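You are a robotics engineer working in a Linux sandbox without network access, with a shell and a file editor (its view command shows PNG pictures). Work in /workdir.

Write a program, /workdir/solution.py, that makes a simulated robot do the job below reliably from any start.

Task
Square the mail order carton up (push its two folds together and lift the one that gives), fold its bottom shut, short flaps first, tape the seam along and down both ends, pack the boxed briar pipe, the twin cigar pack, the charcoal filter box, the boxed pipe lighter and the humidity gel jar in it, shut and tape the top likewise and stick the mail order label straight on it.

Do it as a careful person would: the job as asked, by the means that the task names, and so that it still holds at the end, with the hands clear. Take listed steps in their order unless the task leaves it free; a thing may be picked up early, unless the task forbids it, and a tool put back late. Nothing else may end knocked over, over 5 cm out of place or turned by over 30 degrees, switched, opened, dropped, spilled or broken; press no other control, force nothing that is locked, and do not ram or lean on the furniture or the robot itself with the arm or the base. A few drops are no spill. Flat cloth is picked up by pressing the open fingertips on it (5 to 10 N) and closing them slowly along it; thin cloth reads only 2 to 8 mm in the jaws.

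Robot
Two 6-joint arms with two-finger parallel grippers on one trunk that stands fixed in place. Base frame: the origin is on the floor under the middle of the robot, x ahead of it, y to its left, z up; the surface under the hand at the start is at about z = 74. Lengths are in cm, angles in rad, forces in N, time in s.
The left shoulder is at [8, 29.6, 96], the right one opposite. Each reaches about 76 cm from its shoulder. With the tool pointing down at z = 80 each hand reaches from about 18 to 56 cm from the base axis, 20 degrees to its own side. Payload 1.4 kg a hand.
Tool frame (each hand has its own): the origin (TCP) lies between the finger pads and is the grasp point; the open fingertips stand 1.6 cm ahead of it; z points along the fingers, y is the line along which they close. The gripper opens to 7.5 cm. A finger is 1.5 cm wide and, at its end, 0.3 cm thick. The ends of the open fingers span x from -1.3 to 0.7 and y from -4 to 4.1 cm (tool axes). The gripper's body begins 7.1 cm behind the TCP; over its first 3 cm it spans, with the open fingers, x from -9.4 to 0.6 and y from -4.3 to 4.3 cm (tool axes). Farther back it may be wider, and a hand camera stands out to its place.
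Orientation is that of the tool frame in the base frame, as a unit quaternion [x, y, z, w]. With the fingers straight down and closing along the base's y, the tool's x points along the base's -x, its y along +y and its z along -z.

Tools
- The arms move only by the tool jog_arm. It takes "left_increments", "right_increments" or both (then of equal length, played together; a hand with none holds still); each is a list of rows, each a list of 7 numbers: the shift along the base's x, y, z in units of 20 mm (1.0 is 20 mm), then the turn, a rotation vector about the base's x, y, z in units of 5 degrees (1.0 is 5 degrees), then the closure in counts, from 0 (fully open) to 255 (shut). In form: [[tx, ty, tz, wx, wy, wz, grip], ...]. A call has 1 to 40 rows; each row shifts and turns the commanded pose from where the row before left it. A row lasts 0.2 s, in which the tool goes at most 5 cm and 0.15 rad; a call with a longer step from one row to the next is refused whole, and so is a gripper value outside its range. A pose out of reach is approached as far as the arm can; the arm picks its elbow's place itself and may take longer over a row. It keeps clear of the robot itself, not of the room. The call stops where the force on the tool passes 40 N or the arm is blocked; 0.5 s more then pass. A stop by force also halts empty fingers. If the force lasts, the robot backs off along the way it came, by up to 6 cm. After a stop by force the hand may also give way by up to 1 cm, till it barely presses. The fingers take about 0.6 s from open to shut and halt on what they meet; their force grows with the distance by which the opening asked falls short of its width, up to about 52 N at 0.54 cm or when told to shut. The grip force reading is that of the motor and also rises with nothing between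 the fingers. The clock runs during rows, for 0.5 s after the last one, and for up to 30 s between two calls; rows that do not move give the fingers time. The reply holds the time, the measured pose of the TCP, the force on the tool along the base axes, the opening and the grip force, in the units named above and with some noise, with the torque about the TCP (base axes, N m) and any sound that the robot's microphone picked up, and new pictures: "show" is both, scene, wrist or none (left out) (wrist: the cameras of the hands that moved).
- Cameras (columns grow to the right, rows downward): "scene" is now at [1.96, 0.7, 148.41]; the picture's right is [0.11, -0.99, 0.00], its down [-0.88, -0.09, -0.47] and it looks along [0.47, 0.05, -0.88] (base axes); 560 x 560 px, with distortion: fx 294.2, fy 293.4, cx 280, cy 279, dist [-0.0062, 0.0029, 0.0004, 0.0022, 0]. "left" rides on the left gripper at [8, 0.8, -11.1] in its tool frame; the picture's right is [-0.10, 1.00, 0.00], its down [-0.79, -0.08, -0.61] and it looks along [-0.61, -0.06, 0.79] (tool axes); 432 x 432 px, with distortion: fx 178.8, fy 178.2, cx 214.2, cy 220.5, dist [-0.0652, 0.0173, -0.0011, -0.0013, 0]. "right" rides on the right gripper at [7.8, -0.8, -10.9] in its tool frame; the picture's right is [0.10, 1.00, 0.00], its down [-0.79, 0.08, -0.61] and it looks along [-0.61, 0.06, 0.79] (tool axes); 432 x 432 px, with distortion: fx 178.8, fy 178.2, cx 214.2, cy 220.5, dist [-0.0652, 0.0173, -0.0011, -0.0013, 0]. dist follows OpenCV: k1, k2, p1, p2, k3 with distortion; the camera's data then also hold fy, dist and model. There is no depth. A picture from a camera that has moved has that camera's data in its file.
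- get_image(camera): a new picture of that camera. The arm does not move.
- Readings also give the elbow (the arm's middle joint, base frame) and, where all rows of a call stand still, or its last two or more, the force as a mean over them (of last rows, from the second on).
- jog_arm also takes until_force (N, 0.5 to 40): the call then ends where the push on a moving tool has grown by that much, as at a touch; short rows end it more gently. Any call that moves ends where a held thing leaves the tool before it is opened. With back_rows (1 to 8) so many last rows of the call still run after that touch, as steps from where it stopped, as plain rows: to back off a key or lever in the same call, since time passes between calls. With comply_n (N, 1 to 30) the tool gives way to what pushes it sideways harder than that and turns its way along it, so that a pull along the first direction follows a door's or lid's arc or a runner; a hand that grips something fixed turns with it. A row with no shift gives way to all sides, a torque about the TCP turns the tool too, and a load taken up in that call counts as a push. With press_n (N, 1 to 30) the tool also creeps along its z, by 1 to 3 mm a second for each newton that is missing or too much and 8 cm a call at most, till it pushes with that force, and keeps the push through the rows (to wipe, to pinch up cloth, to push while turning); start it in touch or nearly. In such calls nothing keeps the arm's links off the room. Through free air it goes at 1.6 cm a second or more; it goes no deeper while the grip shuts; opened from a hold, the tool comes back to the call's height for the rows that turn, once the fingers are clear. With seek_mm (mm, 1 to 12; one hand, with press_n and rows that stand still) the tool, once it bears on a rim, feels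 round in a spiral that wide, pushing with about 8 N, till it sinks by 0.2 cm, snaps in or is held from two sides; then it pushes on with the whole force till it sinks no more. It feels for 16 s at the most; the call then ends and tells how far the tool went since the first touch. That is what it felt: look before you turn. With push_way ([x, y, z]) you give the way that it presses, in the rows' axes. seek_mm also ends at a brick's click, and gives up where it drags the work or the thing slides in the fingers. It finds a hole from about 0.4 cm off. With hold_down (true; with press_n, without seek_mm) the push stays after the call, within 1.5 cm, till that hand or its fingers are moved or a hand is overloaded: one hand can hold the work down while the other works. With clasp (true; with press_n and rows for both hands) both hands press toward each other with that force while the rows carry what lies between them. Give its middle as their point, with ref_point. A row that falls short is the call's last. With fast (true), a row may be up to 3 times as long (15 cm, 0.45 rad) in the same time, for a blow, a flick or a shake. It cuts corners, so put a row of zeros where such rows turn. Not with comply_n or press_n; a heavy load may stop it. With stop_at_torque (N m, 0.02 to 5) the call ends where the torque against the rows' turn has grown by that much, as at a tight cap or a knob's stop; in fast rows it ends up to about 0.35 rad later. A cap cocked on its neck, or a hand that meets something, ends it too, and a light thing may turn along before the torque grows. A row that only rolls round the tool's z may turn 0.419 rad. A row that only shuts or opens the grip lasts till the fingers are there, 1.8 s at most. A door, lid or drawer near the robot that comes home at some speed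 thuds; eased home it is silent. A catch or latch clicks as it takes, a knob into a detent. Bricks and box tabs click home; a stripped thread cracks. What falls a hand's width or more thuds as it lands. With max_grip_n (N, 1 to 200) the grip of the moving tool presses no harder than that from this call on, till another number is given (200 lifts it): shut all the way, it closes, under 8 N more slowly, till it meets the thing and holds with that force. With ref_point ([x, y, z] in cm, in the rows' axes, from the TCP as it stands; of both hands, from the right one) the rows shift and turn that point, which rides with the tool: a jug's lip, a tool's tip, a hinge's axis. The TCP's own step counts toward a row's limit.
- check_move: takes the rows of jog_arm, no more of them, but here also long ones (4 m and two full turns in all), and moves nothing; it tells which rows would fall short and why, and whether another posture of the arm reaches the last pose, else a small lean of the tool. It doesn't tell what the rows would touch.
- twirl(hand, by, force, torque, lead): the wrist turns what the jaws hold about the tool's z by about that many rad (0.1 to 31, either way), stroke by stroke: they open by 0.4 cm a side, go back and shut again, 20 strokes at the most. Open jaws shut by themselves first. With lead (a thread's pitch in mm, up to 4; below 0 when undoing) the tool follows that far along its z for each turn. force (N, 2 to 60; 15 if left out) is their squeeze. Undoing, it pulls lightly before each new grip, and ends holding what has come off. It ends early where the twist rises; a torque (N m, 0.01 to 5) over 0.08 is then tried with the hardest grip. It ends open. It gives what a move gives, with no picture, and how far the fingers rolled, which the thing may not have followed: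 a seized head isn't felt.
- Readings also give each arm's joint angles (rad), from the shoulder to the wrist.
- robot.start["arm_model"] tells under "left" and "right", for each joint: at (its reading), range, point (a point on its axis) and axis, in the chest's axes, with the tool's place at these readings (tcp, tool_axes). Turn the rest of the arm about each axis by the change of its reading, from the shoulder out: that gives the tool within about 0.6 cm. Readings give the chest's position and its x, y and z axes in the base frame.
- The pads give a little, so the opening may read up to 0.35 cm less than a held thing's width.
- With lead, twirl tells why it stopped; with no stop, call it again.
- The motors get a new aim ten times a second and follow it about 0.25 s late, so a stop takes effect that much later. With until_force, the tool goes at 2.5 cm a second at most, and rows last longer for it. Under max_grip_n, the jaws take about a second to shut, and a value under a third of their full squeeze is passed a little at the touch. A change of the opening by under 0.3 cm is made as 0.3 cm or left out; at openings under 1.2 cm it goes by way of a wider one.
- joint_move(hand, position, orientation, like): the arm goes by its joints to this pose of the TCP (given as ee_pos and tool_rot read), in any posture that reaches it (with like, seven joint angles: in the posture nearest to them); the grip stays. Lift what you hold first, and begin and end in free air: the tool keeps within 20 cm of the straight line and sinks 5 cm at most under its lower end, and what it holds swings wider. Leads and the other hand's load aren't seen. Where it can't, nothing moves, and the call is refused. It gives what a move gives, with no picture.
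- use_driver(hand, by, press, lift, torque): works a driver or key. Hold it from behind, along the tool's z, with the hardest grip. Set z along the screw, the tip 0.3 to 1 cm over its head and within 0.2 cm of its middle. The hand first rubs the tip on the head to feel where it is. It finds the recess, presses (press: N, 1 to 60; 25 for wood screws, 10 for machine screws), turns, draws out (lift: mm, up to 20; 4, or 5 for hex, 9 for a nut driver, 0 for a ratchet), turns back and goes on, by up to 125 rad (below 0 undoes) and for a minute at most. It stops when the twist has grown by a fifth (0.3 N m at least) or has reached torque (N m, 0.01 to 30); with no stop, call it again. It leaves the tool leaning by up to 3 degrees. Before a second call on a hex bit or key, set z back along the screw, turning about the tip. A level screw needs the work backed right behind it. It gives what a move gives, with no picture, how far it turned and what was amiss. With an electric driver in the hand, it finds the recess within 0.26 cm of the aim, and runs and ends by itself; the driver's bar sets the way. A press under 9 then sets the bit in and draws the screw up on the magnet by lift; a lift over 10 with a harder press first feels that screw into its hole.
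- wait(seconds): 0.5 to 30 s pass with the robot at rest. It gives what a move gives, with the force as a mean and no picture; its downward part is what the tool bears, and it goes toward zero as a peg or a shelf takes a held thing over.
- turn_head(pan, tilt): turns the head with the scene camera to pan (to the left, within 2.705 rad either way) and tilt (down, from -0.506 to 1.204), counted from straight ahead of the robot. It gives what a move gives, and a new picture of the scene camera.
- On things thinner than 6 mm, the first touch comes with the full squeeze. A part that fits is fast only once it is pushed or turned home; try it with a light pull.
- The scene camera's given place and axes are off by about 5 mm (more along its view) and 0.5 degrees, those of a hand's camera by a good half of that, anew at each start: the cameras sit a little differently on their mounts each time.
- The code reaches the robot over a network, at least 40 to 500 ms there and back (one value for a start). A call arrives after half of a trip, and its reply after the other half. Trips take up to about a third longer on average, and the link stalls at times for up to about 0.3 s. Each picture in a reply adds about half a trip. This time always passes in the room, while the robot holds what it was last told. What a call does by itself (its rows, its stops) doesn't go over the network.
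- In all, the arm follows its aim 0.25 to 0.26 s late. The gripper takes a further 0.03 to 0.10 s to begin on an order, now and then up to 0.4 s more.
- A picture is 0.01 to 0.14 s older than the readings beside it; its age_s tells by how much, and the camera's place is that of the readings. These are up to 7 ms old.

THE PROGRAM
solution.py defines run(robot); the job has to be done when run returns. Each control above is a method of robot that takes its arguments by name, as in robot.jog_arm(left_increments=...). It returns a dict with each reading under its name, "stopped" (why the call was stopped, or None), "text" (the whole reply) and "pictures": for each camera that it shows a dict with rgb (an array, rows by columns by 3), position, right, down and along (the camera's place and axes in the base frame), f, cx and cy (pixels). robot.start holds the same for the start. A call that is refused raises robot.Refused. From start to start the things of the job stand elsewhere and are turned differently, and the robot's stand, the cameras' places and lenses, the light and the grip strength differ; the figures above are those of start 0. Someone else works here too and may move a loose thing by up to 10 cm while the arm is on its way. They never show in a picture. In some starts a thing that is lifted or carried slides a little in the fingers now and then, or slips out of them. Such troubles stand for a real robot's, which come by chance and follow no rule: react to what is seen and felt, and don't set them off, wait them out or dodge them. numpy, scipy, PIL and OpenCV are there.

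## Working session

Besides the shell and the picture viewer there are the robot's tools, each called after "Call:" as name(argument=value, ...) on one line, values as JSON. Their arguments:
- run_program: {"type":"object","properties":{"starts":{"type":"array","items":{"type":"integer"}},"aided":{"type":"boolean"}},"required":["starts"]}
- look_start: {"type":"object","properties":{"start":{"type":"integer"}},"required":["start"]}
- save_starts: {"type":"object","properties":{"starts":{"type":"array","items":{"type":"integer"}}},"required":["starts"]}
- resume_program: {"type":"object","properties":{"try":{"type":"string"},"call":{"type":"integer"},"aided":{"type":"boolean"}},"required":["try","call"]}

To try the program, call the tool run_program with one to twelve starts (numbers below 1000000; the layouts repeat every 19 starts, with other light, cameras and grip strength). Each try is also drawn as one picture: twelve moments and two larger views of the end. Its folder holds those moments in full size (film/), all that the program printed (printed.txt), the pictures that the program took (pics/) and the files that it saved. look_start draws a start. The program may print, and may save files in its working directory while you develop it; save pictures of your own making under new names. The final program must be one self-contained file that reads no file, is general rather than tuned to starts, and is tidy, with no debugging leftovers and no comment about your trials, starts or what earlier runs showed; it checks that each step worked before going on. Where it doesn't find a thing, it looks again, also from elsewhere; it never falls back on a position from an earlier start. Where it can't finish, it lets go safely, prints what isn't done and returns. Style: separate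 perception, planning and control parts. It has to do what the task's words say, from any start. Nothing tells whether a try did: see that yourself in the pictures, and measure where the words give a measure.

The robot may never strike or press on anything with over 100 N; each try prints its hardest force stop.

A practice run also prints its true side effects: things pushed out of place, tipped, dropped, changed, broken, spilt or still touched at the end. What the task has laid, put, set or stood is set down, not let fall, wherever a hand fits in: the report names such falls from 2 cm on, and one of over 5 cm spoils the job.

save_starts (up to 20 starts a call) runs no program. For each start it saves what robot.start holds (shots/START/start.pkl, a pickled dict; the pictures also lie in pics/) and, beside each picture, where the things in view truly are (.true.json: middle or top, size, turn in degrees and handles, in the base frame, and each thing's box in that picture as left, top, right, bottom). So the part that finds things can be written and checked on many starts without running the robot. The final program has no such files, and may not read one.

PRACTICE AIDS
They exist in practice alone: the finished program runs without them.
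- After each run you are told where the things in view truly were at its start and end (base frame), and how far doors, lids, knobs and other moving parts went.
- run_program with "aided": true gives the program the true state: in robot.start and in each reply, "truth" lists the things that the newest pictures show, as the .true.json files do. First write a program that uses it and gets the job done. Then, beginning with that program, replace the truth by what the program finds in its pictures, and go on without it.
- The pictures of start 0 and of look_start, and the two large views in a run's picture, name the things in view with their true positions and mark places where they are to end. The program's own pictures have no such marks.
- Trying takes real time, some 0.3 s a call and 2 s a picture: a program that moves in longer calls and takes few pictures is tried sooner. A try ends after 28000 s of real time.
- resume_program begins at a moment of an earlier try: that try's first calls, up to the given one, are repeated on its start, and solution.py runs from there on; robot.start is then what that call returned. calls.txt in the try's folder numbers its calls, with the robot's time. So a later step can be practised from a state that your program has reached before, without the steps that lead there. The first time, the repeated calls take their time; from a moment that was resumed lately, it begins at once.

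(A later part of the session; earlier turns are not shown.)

```bash
cd /workdir && cat src/10_geometry.py src/35_world.py src/40_planning.py
```

```text
"""Erects a mail order carton, tapes it, packs five goods, closes it and labels it.

Parts: geometry and arm model, perception, planning, control, and the job's steps.
Lengths are in cm, forces in N, joint angles in rad and all other angles in degrees.
"""
import collections
import contextlib
import copy
import functools
import itertools
import re
from dataclasses import dataclass, field, replace

import cv2
import numpy as np
from scipy.optimize import lsq_linear
from scipy.sparse.csgraph import dijkstra
from scipy.spatial import cKDTree
from scipy.spatial.distance import cdist
from scipy.spatial.transform import Rotation

# ======================================================================================
# Geometry
# ======================================================================================

X, Y, Z = np.eye(3)
ZERO = np.zeros(3)
DOWN = np.diag([-1.0, 1.0, -1.0])
TABLE_Z = 74.0


def sind(angle):
    return np.sin(np.radians(angle))


def cosd(angle):
    return np.cos(np.radians(angle))


def wrap(angle, period=360.0):
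    return (angle + period / 2) % period - period / 2


def norm(vector):
    return np.linalg.norm(vector, axis=-1)


def unit(vector):
    return np.asarray(vector, float) / norm(vector)[..., None]


def heading(vector):
    return float(np.degrees(np.arctan2(vector[1], vector[0])))


def turn(axis, radians):
    """Rotation matrices about one unit axis, for one angle or an array of them."""
    x, y, z = axis
    cross = np.array([[0, -z, y], [z, 0, -x], [-y, x, 0]], float)
    angle = np.asarray(radians, float)[..., None, None]
    return np.eye(3) + np.sin(angle) * cross + (1 - np.cos(angle)) * (cross @ cross)


def rot_x(angle):
    return turn(X, np.radians(angle))


def rot_y(angle):
    return turn(Y, np.radians(angle))


def rot_z(angle):
    return turn(Z, np.radians(angle))


def from_rotvec(vector):
    angle = norm(vector)
    return turn(vector / angle, angle) if angle > 1e-12 else np.eye(3)


def to_rotvec(matrix):
    return Rotation.from_matrix(matrix).as_rotvec()


def frame(z, x):
    """Axes with the given z, and x as near to the given one as can be."""
    z = unit(z)
    x = unit(x - z * (z @ x))
    return np.c_[x, np.cross(z, x), z]


def corners(xs, ys, zs):
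    return np.array(list(itertools.product(xs, ys, zs)), float)


def cylinder(x, y, radius, heights):
    return np.array([[x + radius * cosd(a), y + radius * sind(a), z]
                     for a in range(0, 360, 15) for z in heights])


@dataclass
class Place:
    """A level frame: x ahead, y to the left, at the table's height unless told otherwise."""
    x: float
    y: float
    yaw: float
    z: float = TABLE_Z

    def __iter__(self):
        return iter((self.x, self.y, self.yaw))

    def at(self, ahead=0.0, left=0.0, up=0.0):
        return rot_z(self.yaw) @ (ahead, left, up) + (self.x, self.y, self.z)

    def sub(self, ahead=0.0, left=0.0, yaw=0.0, up=0.0):
        x, y, z = self.at(ahead, left, up)
        return Place(x, y, self.yaw + yaw, z)

    def toward(self, other, part):
        x, y, z = self.at() + part * (other.at() - self.at())
        return Place(x, y, self.yaw + part * wrap(other.yaw - self.yaw), z)

    def is_near(self, other, distance, angle, period=360.0):
        return norm(self.at() - other.at()) < distance and abs(wrap(self.yaw - other.yaw, period)) < angle

    def local(self, points):
        return (points - self.at()) @ rot_z(self.yaw)

    def put(self, solids):
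        rotation, origin = rot_z(self.yaw).T, self.at()
        return [solid @ rotation + origin for solid in solids]


def gaps(points, boxes):
    """Distance of points from the nearest of the boxes, which are given by their corners."""
    least = np.full(points.shape[:-1], 99.0)
    for box in boxes:
        edges = box[[4, 2, 1]] - box[0]
        beyond = np.abs((points - box.mean(0)) @ unit(edges).T) - norm(edges) / 2
        least = np.minimum(least, norm(np.maximum(beyond, 0)) + np.minimum(beyond.max(-1), 0))
    return least


def filled(boxes, step=2.0):
    """Points that fill boxes."""
    def fill(box):
        edges = box[[4, 2, 1]] - box[0]
        return box[0] + corners(*(np.linspace(0, 1, int(size / step) + 2) for size in norm(edges))) @ edges

    return np.vstack([fill(box) for box in boxes])


# ======================================================================================
# Perception: keeping track of the carton and the other things
# ======================================================================================

@dataclass
class Carton:
    """The opened carton. It stands or lies; `upper` are the flaps that point up or to the robot."""
    place: Place
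    lying: bool = False
    shear: float = 90.0
    upper: tuple = (0, 0, 0, 0)
    lower: tuple = (0, 0, 0, 0)

    @property
    def height(self):
        return WALL + (FLAP if self.lower[1] < 45 else BOARD / 2)

    @property
    def rim(self):
        """The frame at the height of the upper hinges, in the middle of the carton once it is square."""
        return self.place.sub(WIDTH / 2 * (sind(self.shear) - 1), -WIDTH / 2 * cosd(self.shear), up=self.height)

    @property
    def solids(self):
        if self.lying:
            return self.place.put(lying_solids(self.shear, self.upper, self.lower))
        return self.place.sub(up=self.height - WALL / 2).put(tube_solids(self.shear, self.upper, self.lower))

    def but(self, **changes):
        return replace(self, **changes)

    def under(self, place):
        """The carton that stands with its rim's frame over a place."""
        return self.but(place=place.sub(WIDTH / 2 * (1 - sind(self.shear)), WIDTH / 2 * cosd(self.shear)), lying=False)


def fit_carton(views, guess, loose):
    """Fits place and bends to the outline; `loose` is how far (degrees) the shear may be off."""
    def carton(values):
        sway = values[8] * np.array([1, 0, -1, 0])
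        return guess.but(place=Place(*values[:3]), shear=values[3], upper=tuple(values[4:8]),
                         lower=tuple(guess.lower + sway))

    bends = [0.5 if bend > 87 else 6 for bend in guess.upper]
    fit = fit_outlines(lambda values: [(view, carton(values).solids, "card") for view in views],
                       [*guess.place, guess.shear, *guess.upper, 0], [2, 2, 6, loose, *bends, 3], (14, 10, 7, 5, 3, 2, 2))
    return fit.support, carton(fit.values)


def overlay_carton(view, guess, loose, table):
    """Shifts, turns and shears the guess until its silhouette covers the most card."""
    room = view.silhouette(table.put([np.vstack([TABLE_TOP, TABLE_TOP + 25 * Z])]))
    evidence = cv2.pyrDown((2 * view.mask("card") * room - 1) * (1 - view.hidden))
    middle = guess.place.at(up=guess.height / 2)
    pixel = view.project(middle)
    reach = int(7 * view.focal[0] / norm(middle - view.position))
    trials = []
    for turned, shear in itertools.product(range(-30, 31, 6), np.arange(-(loose // 5), loose // 5 + 1) * 10):
        trial = guess.but(place=guess.place.sub(yaw=turned), shear=max(guess.shear + shear, 3))
        scores = cv2.matchTemplate(np.pad(evidence, reach), cv2.pyrDown(view.silhouette(trial.solids)), cv2.TM_CCORR)
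        _, score, _, spot = cv2.minMaxLoc(scores)
        x, y, _ = view.on_level(pixel + 2 * (np.array(spot) - reach), middle[2])[0]
        trials.append((score, trial.but(place=Place(x, y, trial.place.yaw))))
    return max(trials, key=lambda trial: trial[0])[1]


class World:
    """Where the table, the carton and the other things were last seen."""

    def __init__(self):
        self.errors = {"scene": np.zeros(6), LEFT: np.zeros(15), RIGHT: np.zeros(15)}
        self.table = None
        self.carton = None
        self.places = {}

    @property
    def boards(self):
        return self.carton.solids if self.carton else []

    def solids(self, but=()):
        solids = [solid for name, place in self.places.items() if name not in but for solid in place.put(SHAPES[name].solids)]
        return solids + self.boards

    def bounds(self, but=()):
        return [box for name, place in self.places.items() if name not in but for box in place.put(SHAPES[name].bounds)]

    def obstacles(self, but=(), carton=False):
        """The loose things, the robot's trunk and whatever may stand beyond the table's edges."""
        depth, width = TABLE_SIZE / 2 + 10
        walls = [corners((depth, depth + 30), (-width, width), (-74, 100))]
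        walls += [corners((10 - depth, depth), (side * width, side * (width + 30)), (-74, 100)) for side in (1, -1)]
        return self.bounds(but) + self.table.put(walls) + TRUNK + self.boards * carton

    def room_on_table(self, points):
        return (TABLE_SIZE / 2 - np.abs(self.table.local(points)[..., :2])).min(-1)

    def survey(self, scene, names):
        """Looks for things in the scene camera's view and tells which were not found."""
        self.table = self.table or find_table(scene)
        if self.table is None:
            return list(names)
        missing = []
        for name in names:
            rests_on = [FLAT] if name in self.places and self.places[name].z > TABLE_Z else []
            search = functools.partial(find_thing, scene, name, self.table, self.solids(but=(name, *rests_on)))
            place = (name in self.places and search(self.places[name])) or search()
            if place and name != LEAFLET:
                place = fit_thing([scene], name, place, self.bounds((name,)) + self.boards)
            if place:
                self.places[name] = place
            else:
                missing.append(name)
        return missing

    def confirm(self, views, name):
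        """Refines the place of a thing and tells whether it still lies there. For a good, the hand's view comes first."""
        for some in [views] * (name not in GOODS) + [[view] for view in views[::-1]]:
            place = fit_thing(some, name, self.places[name], self.bounds((name,)) + self.boards)
            if place:
                self.places[name] = place
                return True
        return False

    def follow_carton(self, views, loose=1.0, guesses=()):
        """Refines the carton's place and shape, also from other guesses, and tells whether it was found."""
        def unobstructed(view):
            clutter = view.silhouette(self.bounds(), 1) * (1 - view.silhouette(self.carton.solids, 2))
            other = copy.copy(view)
            other.hidden = np.maximum(view.hidden, clutter * cv2.dilate(view.mask("card"), np.ones((3, 3))))
            return other

        views, guesses = [unobstructed(view) for view in views], (self.carton, *guesses)
        fits = [fit_carton(views, guess, loose) for guess in guesses]
        if len(fits) > 1 or fits[0][0] < 0.75:
            fits += [fit_carton(views, overlay_carton(views[0], guess, loose, self.table), loose) for guess in guesses]
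        support, carton = max(fits, key=lambda fit: fit[0])
        if support > 0.45:
            self.carton = carton
        return support > 0.45


def shows_tape(view, rim):
    """Whether the seam has a stronger colour than the flaps beside it, all along."""
    def saturation(across, along):
        points, = rim.put([corners(across, along + np.array([-0.5, 0, 0.5]), (0.3,))])
        return np.median(view.sample(view.hsv, view.project(points))[:, 1])

    return all(saturation((-1, 0, 1), along) > saturation((-6, -5, 5, 6), along) + 0.06 for along in np.linspace(-10, 10, 9))


def shows_inside(view, name, carton):
    """Whether a patch of a good's colour is seen through the carton's opening."""
    mouth = view.silhouette(carton.rim.put([corners((1 - WIDTH / 2, WIDTH / 2 - 1), (1 - LENGTH / 2, LENGTH / 2 - 1), (FLAP,))]))
    pixels = (view.mask(SHAPES[name].colour) * mouth * (1 - view.hidden)).sum()
    return pixels * (norm(view.position - carton.place.at()) / view.focal[0]) ** 2 > 14


def shows_label(view, place):
    return view.share("white", *place.put([corners(range(-2, 6), range(-3, 4), (0,))])) > 0.4


def fit_label(view, guess):
    """The place of the label on the carton, or None."""
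    fit = fit_outlines(lambda values: [(view, Place(*values, guess.z).put([LABEL]), "white")], [*guess], (2, 2, 15), (6, 4, 3, 2, 2))
    place = Place(*fit.values, guess.z)
    return place if shows_label(view, place) else None


# ======================================================================================
# Planning: routes, styles and places
# ======================================================================================

DOABLE, HOPELESS = 2.0, 12.0


def shortfall(value, wanted):
    """0 where there is as much as wanted, 1 where there is none, and growing fast below that."""
    return np.maximum(1 - value / wanted, 0) ** 2


def ball_gaps(centres, other):
    """Distance of points from the nearest of the balls, which are given as centres and radii."""
    sizes = np.ceil(2 * other[1]) / 2
    return np.min([cKDTree(other[0][sizes == size]).query(centres, distance_upper_bound=size + 12)[0] - size
                   for size in np.unique(sizes)], 0).clip(max=12)


def plan_route(arm, start, goal, opening, cargo, obstacles, other):
    """Postures that lead from start to goal clear of everything, or None."""
    def room(joints):
        centres, radii = arm.balls(joints, opening, cargo)
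        return (np.min([gaps(centres, obstacles), centres[..., 2] - TABLE_Z, ball_gaps(centres, other) - 2], 0) - radii).min(-1)

    ends = np.array([start, goal])
    end_room = room(ends)

    def free(joints):
        away = np.abs(joints[:, None] - ends).max(-1)
        return room(joints) > np.minimum((end_room + 3 * away).min(-1) - 0.4, 1.8)

    def passable(first, second):
        return free(np.linspace(first, second, int(np.abs(second - first).max() / 0.04) + 2)).all()

    if passable(start, goal):
        return [goal]
    chance = np.random.default_rng(0)
    seeds = start + np.clip(chance.uniform(-0.4, 1.4, (260, 1)), 0, 1) * (goal - start)
    seeds += chance.normal(0, (0.3, 0.3, 0.3, 0.5, 0.4, 0.5), (260, 6)) * chance.uniform(0.1, 1.3, (260, 1))
    seeds[:, 1] -= chance.uniform(0, 0.4, 260)
    tcps, axes, _, _ = arm.chain(ends)
    escapes = [arm.reach(Aim(tcp + up * Z - back * tool[:, 2], tool, ref=ZERO))
               for tcp, tool in zip(tcps, axes) for up, back in ((4, 0), (9, 0), (0, 5), (6, 6), (14, 4))]
    nodes = np.clip(np.vstack([escapes, seeds]), arm.low + 0.03, arm.high - 0.03)
    nodes = np.vstack([ends, nodes[free(nodes)][:90]])
    lengths = cdist(nodes, nodes, "minkowski", p=2, w=(6, 6, 4, 1, 1, 0.7)) ** 1.15
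    for _ in range(300):
        distances, before = dijkstra(lengths, indices=1, return_predecessors=True)
        if np.isinf(distances[0]):
            break
        path = [0]
        while path[-1] != 1:
            path.append(before[path[-1]])
        blocked = [(i, j) for i, j in zip(path, path[1:]) if not passable(nodes[i], nodes[j])]
        if not blocked:
            return list(nodes[path[1:]])
        for i, j in blocked:
            lengths[i, j] = lengths[j, i] = 0
    return None


class Way(dict):
    """A gesture's aims by part, in one style and at one place."""

    def __init__(self, parts, style, place):
        super().__init__({part: [aim.put(place) for aim in aims] for part, aims in parts.items()})
        self.parts, self.style, self.place = parts, style, place

    def at(self, place):
        return Way(self.parts, self.style, place)

    def gliding(self, part, place):
        """The last aim of a part, as it rides with the thing to another place."""
        return [self.parts[part][-1].put(self.place.toward(place, share)) for share in np.linspace(0, 1, 5)]


class Gesture:
    """What one hand does to a thing, told in the thing's frame, in each of several styles.

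    build(**style) gives the gesture's parts as {name: [aims]}. Of the values that a
    choice may take, the earlier ones are preferred.
    """

    def __init__(self, hand, build, cargo=(), **choices):
        self.hand, self.name, self.cargo = hand, build.__qualname__, cargo
        self.styles = [dict(zip(choices, values)) for values in itertools.product(*choices.values())]
        self.costs = np.array([0.03 * sum(ranks) for ranks in itertools.product(*(range(len(c)) for c in choices.values()))])
        self.ways = [build(**style) for style in self.styles]
        self.rated = list(self.ways[0])

    def only(self, *parts, costs=None):
        """The gesture as rated by some of its parts, or with other costs for its styles."""
        other = copy.copy(self)
        other.rated, other.costs = parts or self.rated, self.costs if costs is None else costs
        return other

    def in_style(self, style):
        return self.only(costs=np.where(np.arange(len(self.ways)) == style, 0, np.inf))

    def table(self, name, styles):
        return np.array([[getattr(aim, name) for part in self.rated for aim in self.ways[k][part]] for k in styles])

    def postures(self, arm, places, styles):
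        """Joint angles and the cost of reaching them, by place and style."""
        turns = rot_z(np.array([place.yaw for place in places]))[:, None, None]
        origins = np.array([(place.x, place.y, place.z) for place in places])[:, None, None]
        tcps = (turns @ self.table("tcp", styles)[..., None])[..., 0] + origins
        joints, margins = arm.posture(tcps, turns @ self.table("axes", styles))
        slack = 0.43 * (joints[..., 2] - 0.24) ** 2
        return joints, shortfall(np.minimum(margins, slack).min(-1) + 0.05, 0.22)

    def rate(self, arm, place, obstacles=(), handled=(), other=None):
        """The cost of each style. The fingers may touch the table and what is handled, which yields once pushed."""
        styles = np.flatnonzero(np.isfinite(self.costs))
        joints, reach = (values[0] for values in self.postures(arm, [place], styles))
        best = np.argsort(reach + self.costs[styles])[:120]
        styles, joints, costs = styles[best], joints[best], np.full(len(self.ways), np.inf)
        opening, forces = self.table("opening", styles[:1]).max(), self.table("force", styles) @ rot_z(place.yaw).T
        centres, radii = arm.balls(joints, opening, self.cargo)
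        points, = place.put([self.table("point", styles)])
        near = np.minimum(gaps(centres, handled), centres[..., 2] - TABLE_Z) - radii
        near[norm(centres - points[:, :, None]) < 3.5 + opening / 4] = 9
        near[np.cumsum(norm(forces), 1) > 0] = 9
        costs[styles] = (self.costs[styles] + reach[best] + shortfall(near.min((1, 2)) + 0.6, 1.6)
                         + shortfall((gaps(centres, obstacles) - radii).min((1, 2)), 2.0))
        told = arm.balls(joints + arm.strain(joints, points, forces), opening, self.cargo)[0] if forces.any() else centres
        costs[styles] += shortfall((gaps(told, TRUNK[:1]) - radii).min((1, 2)) + 0.3, 1.0)
        if other is not None:
            costs[styles] += shortfall((ball_gaps(centres, other) - radii).min((1, 2)) + 0.5, 3.0)
        return costs

    def swept(self, arm, place, style):
        """Centres and radii of the balls of all rated postures."""
        centres, radii = arm.balls(self.postures(arm, [place], [style])[0][0, 0], SHUT, self.cargo)
        return centres.reshape(-1, 3), np.tile(radii, len(centres))

    def way(self, style, place):
        return Way(self.ways[style], style, place)


def side_by_side(left, right, arms, places):
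    """A gesture of each hand, at the costs of doing both together at all of the places."""
    def partner(style):
        gesture = right
        for place in places:
            gesture = gesture.only(costs=gesture.rate(arms[RIGHT], place, other=left.swept(arms[LEFT], place, style)))
        return gesture

    for place in places:
        left = left.only(costs=left.rate(arms[LEFT], place))
    costs = np.full(len(left.costs), np.inf)
    for style in np.argsort(left.costs)[:16]:
        costs[style] = left.costs[style] + partner(style).costs.min()
    return left.only(costs=costs), partner(costs.argmin())


def spots_around(xs, ys, yaws):
    return [Place(*spot) for spot in itertools.product(xs, ys, yaws)]


def choose_place(spots, costs, demands, arms, obstacles, extra=None):
    """The spot, and its cost, at which the demanded gestures are done best.

    Each demand is a gesture and the offset of its frame from the spot; extra(spot) is a further cost.
    """
    likely = np.flatnonzero(costs < costs.min() + 3)
    rough = costs[likely]
    for gesture, offset in demands:
        styles = np.argsort(gesture.costs)[:72]
        reach = gesture.postures(arms[gesture.hand], [spots[k].sub(*offset) for k in likely], styles)[1]
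        rough = rough + (reach + gesture.costs[styles]).min(1)
    best = np.inf, likely[0]
    for rank in np.argsort(rough)[:600]:
        k, cost = likely[rank], costs[likely[rank]]
        if rough[rank] > best[0] - 0.03:
            break
        for gesture, offset in demands:
            if cost < best[0]:
                cost += gesture.rate(arms[gesture.hand], spots[k].sub(*offset), obstacles).min()
        best = min(best, (cost + (extra(spots[k]) if extra and cost < best[0] else 0), k))
    return spots[best[1]], best[0]


def footing(world, spots, boxes, obstacles, room=2.5, support=None):
    """The cost of standing something on each spot: it needs the table under it and room round it."""
    def everywhere(points):
        return points @ rot_z(np.array([spot.yaw for spot in spots])).swapaxes(1, 2) + [[(s.x, s.y, s.z)] for s in spots]

    points = filled(boxes, 4.0)
    feet = np.vstack(boxes) if support is None else support
    return (3 * shortfall(world.room_on_table(everywhere(feet)).min(1) + 1, 3.0)
            + 3 * shortfall(gaps(everywhere(points), obstacles).min(1), room))
```

```bash
cd /workdir && cat src/45_gestures.py src/60_control.py
```

```text
# ======================================================================================
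# Planning: gestures
# ======================================================================================

PINCH_DEPTH, PINCH_ASIDE, PINCH_UPRIGHT = 1.3, -3.0, 92
PINCH_STYLES = {"dip": (20, 28, 35, 40), "skew": (-35, -45, -25, -55, -63)}
ROLLER = np.array([14.15, -5.1, 2.9])
GUN_CENTRE, GUN_WEIGHT = np.array([2.7, 0.2, 2.9]), 4.0
SLOTS = {CIGARS: (3.0, -4.0, 90, 0.7), PIPE: (-2.8, -4.0, 90, 0.7), JAR: (3.0, -8.2, 90, 3.3),
         FILTERS: (3.0, -1.4, 90, 3.3), LIGHTER: (-2.8, -2.0, 90, 4.5)}
LABEL_SPOT = (3.7, 0.0, -90, 0.3)


def on_flap(inward, half, bend, radius):
    """A point on a flap whose hinge lies `half` from the rim's middle, and the way to push it."""
    return (radius * (sind(bend) * inward + cosd(bend) * Z) - half * inward), cosd(bend) * inward - sind(bend) * Z


@functools.lru_cache(maxsize=None)
def drag(hand, flat):
    """Shut fingertips press on the flat carton, or on the top of the shut one, which then slides with them."""
    def build(ahead, aside, tilt, yaw):
        point = np.array([ahead, SIDE[hand] * aside - flat * WIDTH / 2, 0.8 if flat else 0.4])
        aim = Aim(point, rot_x(-10 * SIDE[hand]) @ rot_z(yaw) @ rot_y(-tilt) @ DOWN)
        return {"enter": [aim.moved(4 * Z), aim.moved(0.7 * Z)], "press": [aim.but(force=-8 * Z)]}

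    spots = {"ahead": (0, 8, -8), "aside": (15, 18, 11 if hand == LEFT else 4)} if flat else {"ahead": (0, 4, -4), "aside": (9, 6)}
    return Gesture(hand, build, **spots, tilt=(0, 20), yaw=(0, -40, 40, -80, 80))


@functools.lru_cache(maxsize=None)
def push_fold(hand, first=0):
    """Shut fingertips on the creases of the lying carton's folds. The right fold is the one that gives and rises.

    `first` is the angle that the walls have to begin with.
    """
    side = SIDE[hand]

    def build(lean, flip, tilt, along):
        stop = np.array([0, LENGTH / 2 + 0.2, 0.25 + 0.6 * abs(sind(lean))])
        upright = rot_y(-lean) @ DOWN @ rot_z(flip)

        def aim(angle, push=0.0):
            fold = rot_x(-angle) @ (0, -WIDTH - 0.25, -0.3) + (along, -LENGTH / 2, np.interp(angle, (12, 30), (0.8, -0.7)))
            if hand == LEFT:
                return Aim(stop, rot_x(-tilt) @ upright, force=push * unit(fold - stop) * Y - (3 + push / 8) * Z)
            axes = rot_x(np.interp(angle, (15, 40, 85, 120), (tilt, 12, 12, 32))) @ upright
            return Aim(fold, axes, force=np.interp(angle, (0, 8, 30, 50), (-1, 1, 1, 0)) * Z - push * unit(fold - stop))

        start, end = aim(first).relaxed(), aim(66).relaxed()
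        return {"enter": [start.moved(side * 1.5 * Y + 5 * Z), start.moved(side * 0.8 * Y + Z)],
                "land": [aim(first).moved(side * gap * Y) for gap in (0.6, -0.7)] + [aim(first, 4), aim(first, 11)],
                "brace": [aim(8, 11).but(force=aim(8, 11).force * (1, 1, hand == RIGHT))],
                "push": [aim(10, push) for push in (20, 26, 31, 34, 34)],
                "crack": [aim(15, 14), aim(22, 11), aim(30, 8), aim(40, 6)],
                "open": [aim(60, 5), aim(80, 4.5), aim(95, 4), aim(108, 3.5)],
                "leave": [aim(90, 1), aim(78).relaxed(), end, end.moved(side * 2 * Y + 0.7 * Z),
                          end.moved((0, 4, 4) if hand == LEFT else (0, -8, 0.7))]}

    choices = {"tilt": (45, 38), "along": (0,)} if hand == LEFT else {"tilt": (35, 25, 45), "along": (0, 2, -2.5)}
    gesture = Gesture(hand, build, lean=(0, 15, -15, 30, -30, 42), flip=(0, 180), **choices)
    return gesture.only(costs=gesture.costs + [abs(style["lean"]) / 100 + abs(style["along"]) / 20 for style in gesture.styles])


def pinch_axes(dip, skew):
    return rot_y(dip) @ frame(X, -Y) @ rot_y(skew)


def lift_flap(back, height):
    """Pinches the upper flap of the lying carton and swings it up about the edge that lies `back` from the middle."""
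    def build(dip, skew):
        def aim(angle, opening=SHUT, lift=0.0):
            point = rot_y(angle) @ (PINCH_DEPTH + 0.8 * (angle <= dip) - FLAP - WALL / 2 - back, PINCH_ASIDE, height) + (back, 0, lift)
            return Aim(point, pinch_axes(np.interp(angle, (dip, 90), (dip, PINCH_UPRIGHT)), skew), opening, ref=ZERO)

        mouth = aim(0, WIDE, 0.02 * dip)
        loose = max(1.3, 0.3 + 2.6 * np.tan(np.radians(dip - 6)))
        return {"enter": [mouth.moved(rot_y(dip) @ (-6, 0, 0)), mouth], "hook": [aim(4, loose)],
                "raise": [aim(dip - 14, loose), aim(dip - 8), aim(dip)],
                "swing": [aim(angle, lift=4.5) for angle in np.linspace(dip, 90, 7)], "set": [aim(90, lift=2).moved(-X), aim(90)]}

    return Gesture(RIGHT, build, **PINCH_STYLES).only("enter", "raise")


@functools.lru_cache(maxsize=None)
def hold_far_flap():
    """Where lift_flap ends, in the frame of the standing carton's rim."""
    def build(dip, skew):
        hold = Aim(np.array([WIDTH / 2 + 0.2, PINCH_ASIDE, FLAP - PINCH_DEPTH]), pinch_axes(PINCH_UPRIGHT, skew), ref=ZERO)
        rest = hold.but(axes=pinch_axes(83, skew)).moved(-0.8 * X)
        above = rest.but(opening=4.0).moved((0, -2, 5))
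        return {"enter": [above, hold.but(opening=4.0)], "hold": [hold], "rest": [rest], "leave": [above]}

    return Gesture(RIGHT, build, **PINCH_STYLES).only("hold")


def fold_short_flap(hand, deepest, shear=90):
    """Folds a short flap far in, as it springs half of the way back.

    Open fingers square the walls until the flap is between them; near the held wall they shear them least.
    """
    inward, squaring = -SIDE[hand] * Y, hand == LEFT
    aside = WIDTH * np.array([(1 - sind(shear)) / 4, 0.5 * cosd(shear), 0])

    def build(lean, twist):
        def aim(bend, push=0.0, radius=7.1, opening=SHUT):
            tilt, early = np.interp(bend, (80, 135), (40, 18)), squaring * np.interp(bend, (50, 100), (1, 0))
            point, way = on_flap(inward, LENGTH / 2 + 0.2, bend, radius)
            axes = rot_z(twist - 3 * early) @ rot_y(lean * (early - 1)) @ frame(sind(tilt) * inward - cosd(tilt) * Z, -inward)
            return Aim(point + 3.5 * early * X - 0.4 * Z - 0.5 * way, axes, opening * squaring, push * way, TIP - 0.5 * X)

        return {"enter": [aim(-20, 0, radius, WIDE).moved(aside) for radius in (12, 7.2)],
                "fold": [aim(bend, 4.0 if bend else 3.0, opening=WIDE * (bend < 45))
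                         for bend in (0, 20, 38, 58, 80, (80 + deepest) / 2, deepest)],
                "leave": [aim(deepest - 25, 1), aim(70), aim(30, 0, 11)]}

    return Gesture(hand, build, lean=(8, 16, 24), twist=(0,) if squaring else (0, -15, -30, 15))


@functools.lru_cache(maxsize=None)
def pinch_near_flap(first=0):
    """Holds the near long flap by its left end; the fold's moment comes with a push that keeps the carton down."""
    def build(skew):
        def aim(bend, opening=SHUT, out=0.0, down=0.0):
            point = on_flap(X, WIDTH / 2 + 0.15, bend, 6.3 + 0.6 * out)[0] + (LENGTH / 2 - 1.3 + out) * Y
            axes = rot_y(bend) @ frame(-Z, Y) @ rot_y(skew)
            return Aim(point, axes, opening, -down * Z, ZERO, -down * point[0] / 100 * Y)

        return {"enter": [aim(first, 5.7, 4.5), aim(first, 5.7)], "half": [aim(max(first, bend), down=5) for bend in (20, 40, 55)],
                "fold": [aim(72, down=5), aim(55, down=3)], "rest": [aim(41)], "leave": [aim(41, 3.1, 4)]}

    return Gesture(LEFT, build, skew=(-70, -76, -62))


@functools.lru_cache(maxsize=None)
def bridge_short_flaps():
    """The fingertips hold the left short flap down and the hand's camera the right one."""
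    def build(slew):
        def aim(height, push=0.0):
            axes = rot_z(slew) @ frame(sind(56) * Y - cosd(56) * Z, -Z)
            tip = Aim(np.array([5.3 + 0.09 * slew, 7.4, height]), axes, ref=TIP + 0.6 * X)
            return tip.about(np.array([5.2, 0, -4.5])).but(force=-push * Z)

        return {"enter": [aim(12), aim(6)], "press": [aim(2, 6), aim(0, 9)], "leave": [aim(4), aim(12)]}

    return Gesture(RIGHT, build, slew=(-10, -4))


@functools.lru_cache(maxsize=None)
def draw_far_flap():
    """The outer face of the shut fingers draws the far long flap toward the robot."""
    def build(skew, along):
        def aim(bend, push, tilt, depth, gap=0.0):
            way = rot_y(-max(tilt + 10, bend - 12)) @ -X
            point = on_flap(-X, WIDTH / 2 + 0.15, bend, FLAP)[0] + along * Y - gap * way
            return Aim(point, pinch_axes(90 - tilt, skew), SHUT, push * way, TIP + (-0.3, 0.3 + 0.27 * depth, -depth))

        start = aim(-5, 0, 35, 3, gap=2)
        return {"enter": [start.moved(4 * Z), start],
                "fold": [aim(10, 7, 35, 2.6), aim(28, 9, 35, 2), *(aim(bend, 9, 30, 1.4) for bend in (45, 60, 73, 86))],
                "leave": [aim(60, 2, 30, 1.4), aim(40, 0, 30, 1.5, gap=2.5)]}

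    return Gesture(RIGHT, build, skew=(0, -15, -30), along=(-2.5, -5, -7.5))


def pressing_axes(tilt, lean, slew):
    return rot_z(slew) @ rot_x(-lean) @ frame(-sind(tilt) * X - cosd(tilt) * Z, Z)


@functools.lru_cache(maxsize=None)
def press_long_flaps():
    """The fingers' slanted backs hold both long flaps shut.

    They slide along the seam as they sink, so that the flaps' edges do not catch on them.
    """
    def build(lean, slew):
        def aim(ahead, left, height, push=0.0):
            axes = pressing_axes(np.interp(height, (2, 5), (31, 40)), lean, slew)
            return Aim(np.array([ahead, left, height]), axes, SHUT, -push * Z, np.array([-1.9, 0, 0.5]))

        return {"enter": [aim(-3.6, 2, 11.5), aim(-3.6, 2, 8)],
                "press": [aim(-3.8, 4, 5.3, 6), aim(-4, 5.7, 3.2, 13), aim(-3.3, 6.5, 1, 18), aim(-2.6, 6.5, 0.5, 20)],
                "leave": [aim(-2.6, 6.5, 0.7), aim(-1, 6.5, 3.5)]}

    return Gesture(LEFT, build, lean=(20, 12, 28), slew=(0, -10, 10))


@functools.lru_cache(maxsize=None)
def steady_carton():
    """Shut fingertips press the closed carton onto the table, so that it stands the tape gun's push."""
    def build(lean, slew, tilt, left):
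        aim = Aim(np.array([np.interp(left, (0.5, 4), (3.5, 6.3)), left, 0.6]), pressing_axes(tilt, lean, slew))
        aside = aim.but(point=np.array([7, left, 3.6]))
        return {"enter": [aside], "press": [aim.moved(1.5 * Z), aim, aim.but(force=-20 * Z)], "leave": [aim, aside]}

    return Gesture(LEFT, build, lean=(10, 20, 0, 30), slew=(0, 15, 30), tilt=(34, 25, 42), left=(0.5, -2, 6))


def gun_grip(dip=10, flip=180):
    """The fingers round the handle of the gun that lies on its side, in the gun's frame."""
    return Aim(np.array([-6.0, -1.65, 2.3]), rot_y(-dip) @ DOWN @ rot_z(flip), ref=ZERO)


@functools.lru_cache(maxsize=None)
def take_gun(for_taping):
    def build(dip):
        grip = gun_grip(dip, 180 * for_taping).but(opening=6.5)
        return {"enter": [grip.moved(7 * Z), grip]}

    return Gesture(RIGHT, build, dip=(10,) if for_taping else (30, 20, 40, 8, -8))


@functools.lru_cache(maxsize=None)
def run_tape():
    """The gun's roller goes up the right wall, along the seam and down the left wall, where a tilt cuts."""
    grip = gun_grip()

    def build(aside):
        def aim(left, height, pitch, inward=0.0, down=0.0):
            gun = rot_x(pitch) @ np.c_[-Y, Z, -X]
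            return Aim(np.array([aside, left, height]), gun @ grip.axes, SHUT, inward * Y - down * Z, (ROLLER - grip.tcp) @ grip.axes)

        wall, top, low = LENGTH / 2 + BOARD + 1.15, 1.4, -6.3
        snug = wall - 0.7
        return {"enter": [aim(-wall - 2.5, -1, 90), aim(-wall - 1.8, low, 90)],
                "first wall": [aim(-wall, low, 90), aim(-wall, low, 90, 7), aim(-wall, -3, 90, 7, -1), aim(-wall, -1, 90, 6, -1)],
                "first edge": [aim(-wall, -0.6, 90, 1, -1), aim(-wall - 0.2, top + 1.2, 90)],
                "landing": [aim(-11.6, top + 1.2, 90), aim(-11.4, top, 90, 0.5, 8)],
                "first half": [aim(-3, top, 80, 1, 9)],
                "second half": [aim(2, top, 70, 1, 9), aim(9.5, top, 44, 1, 9)],
                "second edge": [aim(9.5, top, 44, 1, 9), aim(11.7, top, 40, 0.7, 9), aim(11.9, top, 38, 0, 1),
                                aim(wall + 0.8, top, 38), aim(wall + 0.8, -2.2, 38), aim(snug, -2.2, 38)],
                "second wall": [aim(snug, -2.2, 38, -6), aim(snug, -3, 38, -7, 1), aim(snug, low, 44, -7, 1)],
                "cut": [aim(snug, low, 50, -6), aim(wall, low, 62, -5)],
                "leave": [aim(wall, low, 55), aim(wall + 3, low + 2, 52)]}

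    handle, _, head = SHAPES[GUN].bounds
    points = (np.vstack([filled([handle, head], 6.0), cylinder(3.6, 0.9, 5.4, (0, 5.8))[::2]]) - grip.tcp) @ grip.axes
    return Gesture(RIGHT, build, np.c_[points, np.zeros(len(points))], aside=(0.2, 1.0, -0.6))


@functools.lru_cache(maxsize=None)
def tongs(hand):
    """A fingertip on each end wall lifts the carton off its middle, so that it swings onto its side."""
    side = SIDE[hand]

    def build(lean, flip, twist, tilt):
        def aim(ahead, height, push=0.0, gap=0.0):
            point = np.array([ahead, side * (LENGTH / 2 + BOARD + 0.25 + gap), height])
            axes = rot_x(-side * tilt) @ rot_y(-lean) @ DOWN @ rot_z(flip + twist)
            return Aim(point, axes, SHUT, push * (0.06 * Z - side * Y))

        return {"enter": [aim(-5.5, 21, gap=3), aim(-5.5, 14, gap=2)],
                "lift": [aim(-5.5, 14), aim(-5.5, 14, 10), aim(-5.5, 21.5, 10)],
                "lower": [aim(-6.5, 21.5, 10), aim(-6.5, 18, 10), aim(-3, 17, 10), aim(0.4, 14.6, 10)],
                "leave": [aim(0.4, 14.4), aim(0.4, 14.6, gap=2), aim(0.4, 20, gap=4)]}

    return Gesture(hand, build, lean=(0, 15, 30, -15, 45, 60), flip=(0, 180), twist=(0, 18, -18), tilt=(27, 20))


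@functools.lru_cache(maxsize=None)
def grasp(hand, name, level=True):
    """Takes a good across its width. Unless `level`, the jaws may lean, which reaches farther."""
    length, width, height = SHAPES[name].size

    def build(tilt, shift, roll, yaw):
        low = max(0.5 + 0.9 * abs(sind(tilt)) + 3.5 * abs(sind(roll)), height - 2.8)
        aim = Aim(np.array([0, 0, low]), rot_z(yaw) @ rot_x(roll) @ rot_y(tilt) @ DOWN, min(width + 2 + abs(roll) / 15, WIDE)).about(0.6 * Z)
        aim = aim.but(point=np.array([shift, 0, aim.point[2]]))
        depth = WALL + FLAP + 2 - SLOTS[name][3]
        return {"enter": [aim.moved(5.5 * Z), aim], "carry": [aim.but(opening=SHUT).moved(depth * Z)],
                "set": [aim.but(opening=width + 0.9).moved(up * Z) for up in np.linspace(depth, 0, 5)]}

    gesture = Gesture(hand, build, tilt=(0, 10, -10, 20, -20, 30, -30, 42, -42),
                      shift=(0, 2, -2, 4, -4) if length > 10 else (0,),
                      roll=(0,) if level or name == JAR else (0, 10, -10, 18, -18),
                      yaw=range(0, 360, 30 if name == JAR else 180))
    return gesture.only(costs=np.array([abs(s["tilt"]) / 200 + abs(s["shift"]) / 25 + abs(s["roll"]) / 40 for s in gesture.styles]))


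@functools.lru_cache(maxsize=None)
def look_down():
    """Holds the left hand's camera over a place at the height of the carton's rim."""
    def build(tilt, yaw):
        return {"enter": [Aim(np.array([0, 0, 22.0]), rot_z(yaw) @ rot_y(-tilt) @ DOWN, WIDE, ref=np.array([8, 0.8, -11.1]))
                          .moved(-tilt / 8 * Z)]}

    return Gesture(LEFT, build, tilt=(10, 20, 0), yaw=(-45, -90, 0, -135))


def rake(hand, depth, height):
    """Shut fingers reach over a good that lies too far off, and draw it nearer."""
    def build(tilt, flip):
        axes = rot_y(-tilt) @ DOWN @ rot_z(flip)
        start = Aim(np.array([depth + 1.2 + 1.3 * np.tan(np.radians(tilt + 15)), 0, height - 1.1]), axes)
        return {"enter": [start.moved(4 * Z - 3 * X), start.moved(2 * Z), start], "draw": [start.moved(-8 * X)],
                "leave": [start.moved(5 * Z - 7 * X)]}

    return Gesture(hand, build, tilt=(25, 35, 45, 52), flip=(90, -90))


@functools.lru_cache(maxsize=None)
def carry_label():
    """Peels the label off by its free end and lays it down; told in the frame of the label's middle.

    Its glue holds on to the lower finger, so the upper finger pins it down while the jaws open.
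    """
    def build(skew, steep, flip):
        def aim(ahead, height, dip, opening=SHUT):
            return Aim(np.array([ahead - 3.6, 0, height]), rot_y(dip) @ rot_z(skew) @ frame(X, -cosd(flip) * Y), opening)

        def pin(ahead, opening, push=8.0, height=0.3):
            return aim(ahead, height, 93, opening).but(ref=TIP - cosd(flip) * opening / 2 * Y, force=-push * Z)

        mouth = aim(0, 0.2, steep, 7.4 * sind(steep))
        return {"enter": [mouth.moved(rot_y(steep) @ (-4.6, 0, 0)), mouth],
                "peel": [aim(ahead, height, steep + 5) for ahead, height in ((0.7, 2.3), (1.8, 4.3), (3, 6.3), (4, 8.3), (5, 11.3))],
                "lay": [aim(0, 8, 25), aim(0.4, 4, 33), aim(0, 1.6, 33)],
                "pin": [aim(0.3, 1.2, 65), pin(0.6, SHUT, 0, 1.0), pin(1.8, 1.4, 0, 1.0), pin(1.8, 1.4), pin(3, 4), pin(4, WIDE)],
                "rub": [pin(8.8, WIDE), pin(-1.8, WIDE), pin(-1.8, WIDE, 0)], "leave": [pin(-1.8, WIDE, 0, 4)]}

    gesture = Gesture(RIGHT, build, skew=(25, 12, 0, 38, -15), steep=(30, 38, 45), flip=(0, 180))
    return gesture.only(costs=gesture.costs + [(style["steep"] - 30) / 50 for style in gesture.styles])


# ======================================================================================
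# Control
# ======================================================================================

ROW_TIME, ROW_SHIFT, ROW_TURN, ROWS_PER_CALL = 0.2, 4.6, 0.14, 40
FRICTION_LAG = np.radians([0.2, 0.47, 0.36, 0.26, 0.45, 0.3])
SAG = np.radians([0.0, 0.15, -0.24, 0.08, -0.04, 0.09])
HARDEST_GRIP = 200
SLIPPED = re.compile(r"row (?P<row>\d+) \((?P<hand>left|right) hand\): the held thing left")
FELL_SHORT = re.compile(r"(?P<hand>left|right) hand out of reach.*?row (?P<row>\d+).*?short by (?P<by>[\d.]+) cm")


class Trouble(Exception):
    """A step did not work."""


def expect(condition, trouble):
    if not condition:
        raise Trouble(trouble)


@dataclass
class Cargo:
    """What a hand carries, in tool axes."""
    boxes: list = ()
    weight: float = 0.0
    centre: np.ndarray = field(default_factory=ZERO.copy)

    @classmethod
    def of(cls, boxes, aim, weight, centre):
        return cls([(box - aim.tcp) @ aim.axes for box in boxes], weight, (centre - aim.tcp) @ aim.axes)

    @property
    def balls(self):
        return np.pad(filled(self.boxes, 2.5), ((0, 0), (0, 1))) if self.boxes else ()


class Hand:
    """One soft arm: it pushes by being told to go beyond where it is meant to be."""

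    def __init__(self, name, reply):
        self.name, self.arm, self.cargo = name, Arm(name), Cargo()
        self.read(reply)
        self.aim = Aim(ZERO, DOWN, self.width)
        self.give_in()

    def read(self, reply):
        self.readings = np.array(reply[self.name + "_joint angles"], float)[[0, 1, 3, 4, 5, 6]]
        self.width = reply[self.name + "_grip_width"]
        self.read_pose = (np.array(reply[self.name + "_ee_pos"], float),
                          Rotation.from_quat(reply[self.name + "_tool_rot"]).as_matrix())

    def give_in(self):
        """Takes the measured pose as the aim, as the robot does after a stop."""
        self.aim, self.wanted = self.pose(), self.joints
        self.told, self.told_pose = self.readings, self.read_pose
        self.lag = self.trim = np.zeros(6)

    def recalibrate(self, arm):
        self.wanted = self.wanted + arm.offsets - self.arm.offsets
        self.arm = arm
        self.aim = self.pose(self.wanted)

    @property
    def joints(self):
        return self.readings + self.arm.offsets

    def pose(self, joints=None):
        tcp, axes, _, _ = self.arm.chain(self.joints if joints is None else joints)
        return Aim(tcp + axes @ self.aim.ref, axes, self.aim.opening, ref=self.aim.ref)

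    @property
    def miss(self):
        return self.pose().point - self.aim.point

    def balls(self, loaded=True):
        return self.arm.balls(self.joints, self.width, self.cargo.balls if loaded else ())

    def held_boxes(self):
        pose = self.pose()
        return [pose.tcp + box @ pose.axes.T for box in self.cargo.boxes]

    def order(self, joints, aim):
        """The joint readings to ask for, so that the arm gets to `joints` and pushes as aimed."""
        tcp, axes, _, _ = self.arm.chain(joints)
        strain = self.arm.strain(joints, aim.point, aim.force, aim.moment)
        strain = strain + self.arm.strain(joints, tcp + axes @ self.cargo.centre, self.cargo.weight * Z)
        self.lag = np.clip(self.lag + 2 * (joints - self.wanted), -FRICTION_LAG, FRICTION_LAG)
        self.trim = self.trim * np.exp(-3 * np.abs(joints - self.wanted).max())
        self.wanted, self.aim = joints, aim
        order = joints + strain + self.lag + SAG + self.trim - self.arm.offsets
        return np.clip(order, JOINT_LOW - 0.02, JOINT_HIGH + 0.02)

    def trail(self, order, count):
        return np.linspace(self.told, order, count + 1)

    def rows_needed(self, order):
        tcps, axes, _, _ = Arm(self.name).chain(self.trail(order, 8))
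        shifts, turns = norm(np.diff(tcps, axis=0)), norm(to_rotvec(axes[1:] @ axes[:-1].swapaxes(1, 2)))
        return int(8 * max(shifts.max() / ROW_SHIFT, turns.max() / ROW_TURN)) + 1

    def tell(self, order):
        self.told, self.told_pose = order, Arm(self.name).chain(order)[:2]

    def row(self, order):
        tcp, axes = self.told_pose
        self.tell(order)
        shift, turned = self.told_pose[0] - tcp, np.degrees(to_rotvec(self.told_pose[1] @ axes.T))
        return [*(shift / 2).tolist(), *(turned / 5).tolist(), int(round(255 * (1 - np.clip(self.aim.opening / WIDE, 0, 1))))]

    def halt(self, before, order, short):
        """Notes that the rows have ended `short` cm before an order."""
        length = norm(np.subtract(*Arm(self.name).chain(np.array([before, order]))[0]))
        self.tell(order + (before - order) * min(short / (length + 1e-6), 1))


class Body:
    """Moves the two arms and takes pictures."""

    def __init__(self, robot):
        self.robot = robot
        self.hands = {name: Hand(name, robot.start) for name in SIDE}
        self.left, self.right = self.hands[LEFT], self.hands[RIGHT]
        self.heard = ""

    def play(self, steps, **options):
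        """Sends steps, each {hand: (joints, aim)}, as rows.

        It goes on where a mere flap has left the fingers, or where a row has fallen a little short.
        """
        hands = {name: self.hands[name] for name in steps[0]}
        rows, trails, owners = {name: [] for name in hands}, {name: [hand.told] for name, hand in hands.items()}, [0]
        for k, step in enumerate(steps):
            orders = {name: hand.order(*step[name]) for name, hand in hands.items()}
            count = max(hand.rows_needed(orders[name]) for name, hand in hands.items())
            owners += [k] * count
            for name, hand in hands.items():
                trails[name] += list(hand.trail(orders[name], count)[1:])
                rows[name] += [hand.row(order) for order in trails[name][-count:]]
        still = {name: (hand.wanted, hand.aim) for name, hand in self.hands.items()}
        for first in range(0, len(owners) - 1, ROWS_PER_CALL):
            increments = {name + "_increments": rows[name][first:first + ROWS_PER_CALL] for name in hands}
            try:
                reply = self.take(self.robot.jog_arm(**increments, **options))
            except self.robot.Refused as refusal:
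                for name, hand in hands.items():
                    hand.tell(trails[name][first])
                raise Trouble(f"a move was refused: {refusal}") from refusal
            slip, short = SLIPPED.search(reply["stopped"] or ""), FELL_SHORT.search(reply["text"])
            if slip and not self.hands[slip["hand"]].cargo.weight:
                return self.play([{**still, **step} for step in steps[owners[first + int(slip["row"])]:]], **options)
            expect(not reply["stopped"], reply["stopped"])
            if short:
                row = first + int(short["row"])
                for name, hand in hands.items():
                    hand.halt(*trails[name][row - 1:row + 1], float(short["by"]) * (name == short["hand"]))
                expect(float(short["by"]) < 3, f"the {short['hand']} arm is hemmed in")
                return self.play(steps[owners[row] + 1:], **options) if owners[row] < owners[-1] else None

    def take(self, reply):
        self.heard += reply.get("heard") or ""
        for hand in self.hands.values():
            hand.read(reply)
            if reply["stopped"]:
                hand.give_in()
        return reply

    def move(self, left=None, right=None, speed=10.0, hold=0, **options):
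        """Takes the hands in step through their aims, on straight lines."""
        ways = {name: way if isinstance(way, list) else [way] for name, way in ((LEFT, left), (RIGHT, right)) if way}
        starts = {name: self.hands[name].aim for name in ways}
        steps = []
        for k in range(max(map(len, ways.values()))):
            ends = {name: way[min(k, len(way) - 1)] for name, way in ways.items()}
            time = max(starts[name].time_to(ends[name], speed) for name in ways)
            for part in np.linspace(0, 1, int(time / ROW_TIME) + 2)[1:]:
                aims = {name: starts[name].toward(ends[name], part) for name in ways}
                steps.append({name: (self.hands[name].arm.reach(aim), aim) for name, aim in aims.items()})
            starts = ends
        self.play(steps + steps[-1:] * hold, **options)

    def swing(self, routes, opening=None, pace=1.0):
        """Takes hands through postures, {hand: [joints]}, on straight lines of their joints."""
        paths = {name: np.array([self.hands[name].wanted, *route]) for name, route in routes.items()}
        lengths = {name: np.cumsum(np.r_[0, np.abs(np.diff(path, axis=0)).max(1) + 1e-6]) for name, path in paths.items()}
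        count = int(max(length[-1] for length in lengths.values()) / (0.09 * pace)) + 1
        steps = []
        for part in np.cumsum(np.r_[0.25, 0.6, np.ones(count), 0.6, 0.25]) / (count + 1.7):
            step = {}
            for name, path in paths.items():
                joints = np.array([np.interp(part * lengths[name][-1], lengths[name], angles) for angles in path.T])
                aim = self.hands[name].pose(joints)
                step[name] = joints, aim if opening is None else aim.but(opening=opening)
            steps.append(step)
        self.play(steps)

    def relax(self):
        """Takes all push off the hands, where they are."""
        for hand in self.hands.values():
            hand.aim, hand.wanted = hand.pose(), hand.joints
        self.move(self.left.aim, self.right.aim, hold=3)

    def settle(self, *names):
        """Takes out what friction has left between the aims and the measured poses."""
        for name in names:
            hand = self.hands[name]
            hand.trim = hand.trim + np.clip(hand.wanted - hand.joints, -0.015, 0.015)
        self.move(**{name: self.hands[name].aim for name in names})

    def grip(self, name, opening=SHUT, force=HARDEST_GRIP):
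        """Shuts or opens the fingers and gives their opening."""
        self.move(**{name: self.hands[name].aim.but(opening=opening)}, hold=4, max_grip_n=force)
        return self.hands[name].width

    def turn_head(self, pan, tilt):
        self.robot.turn_head(pan=pan, tilt=tilt)

    def picture(self, camera):
        """A view in which all that the robot itself covers is marked as hidden."""
        view = View(self.robot.get_image(camera=camera)["pictures"][camera])
        for hand in self.hands.values():
            centres, radii = hand.balls(loaded=False)
            view = view.without_balls(centres, 1.15 * radii + 0.7)
        return view.without([PLATE], 3) if camera == "scene" else view
```

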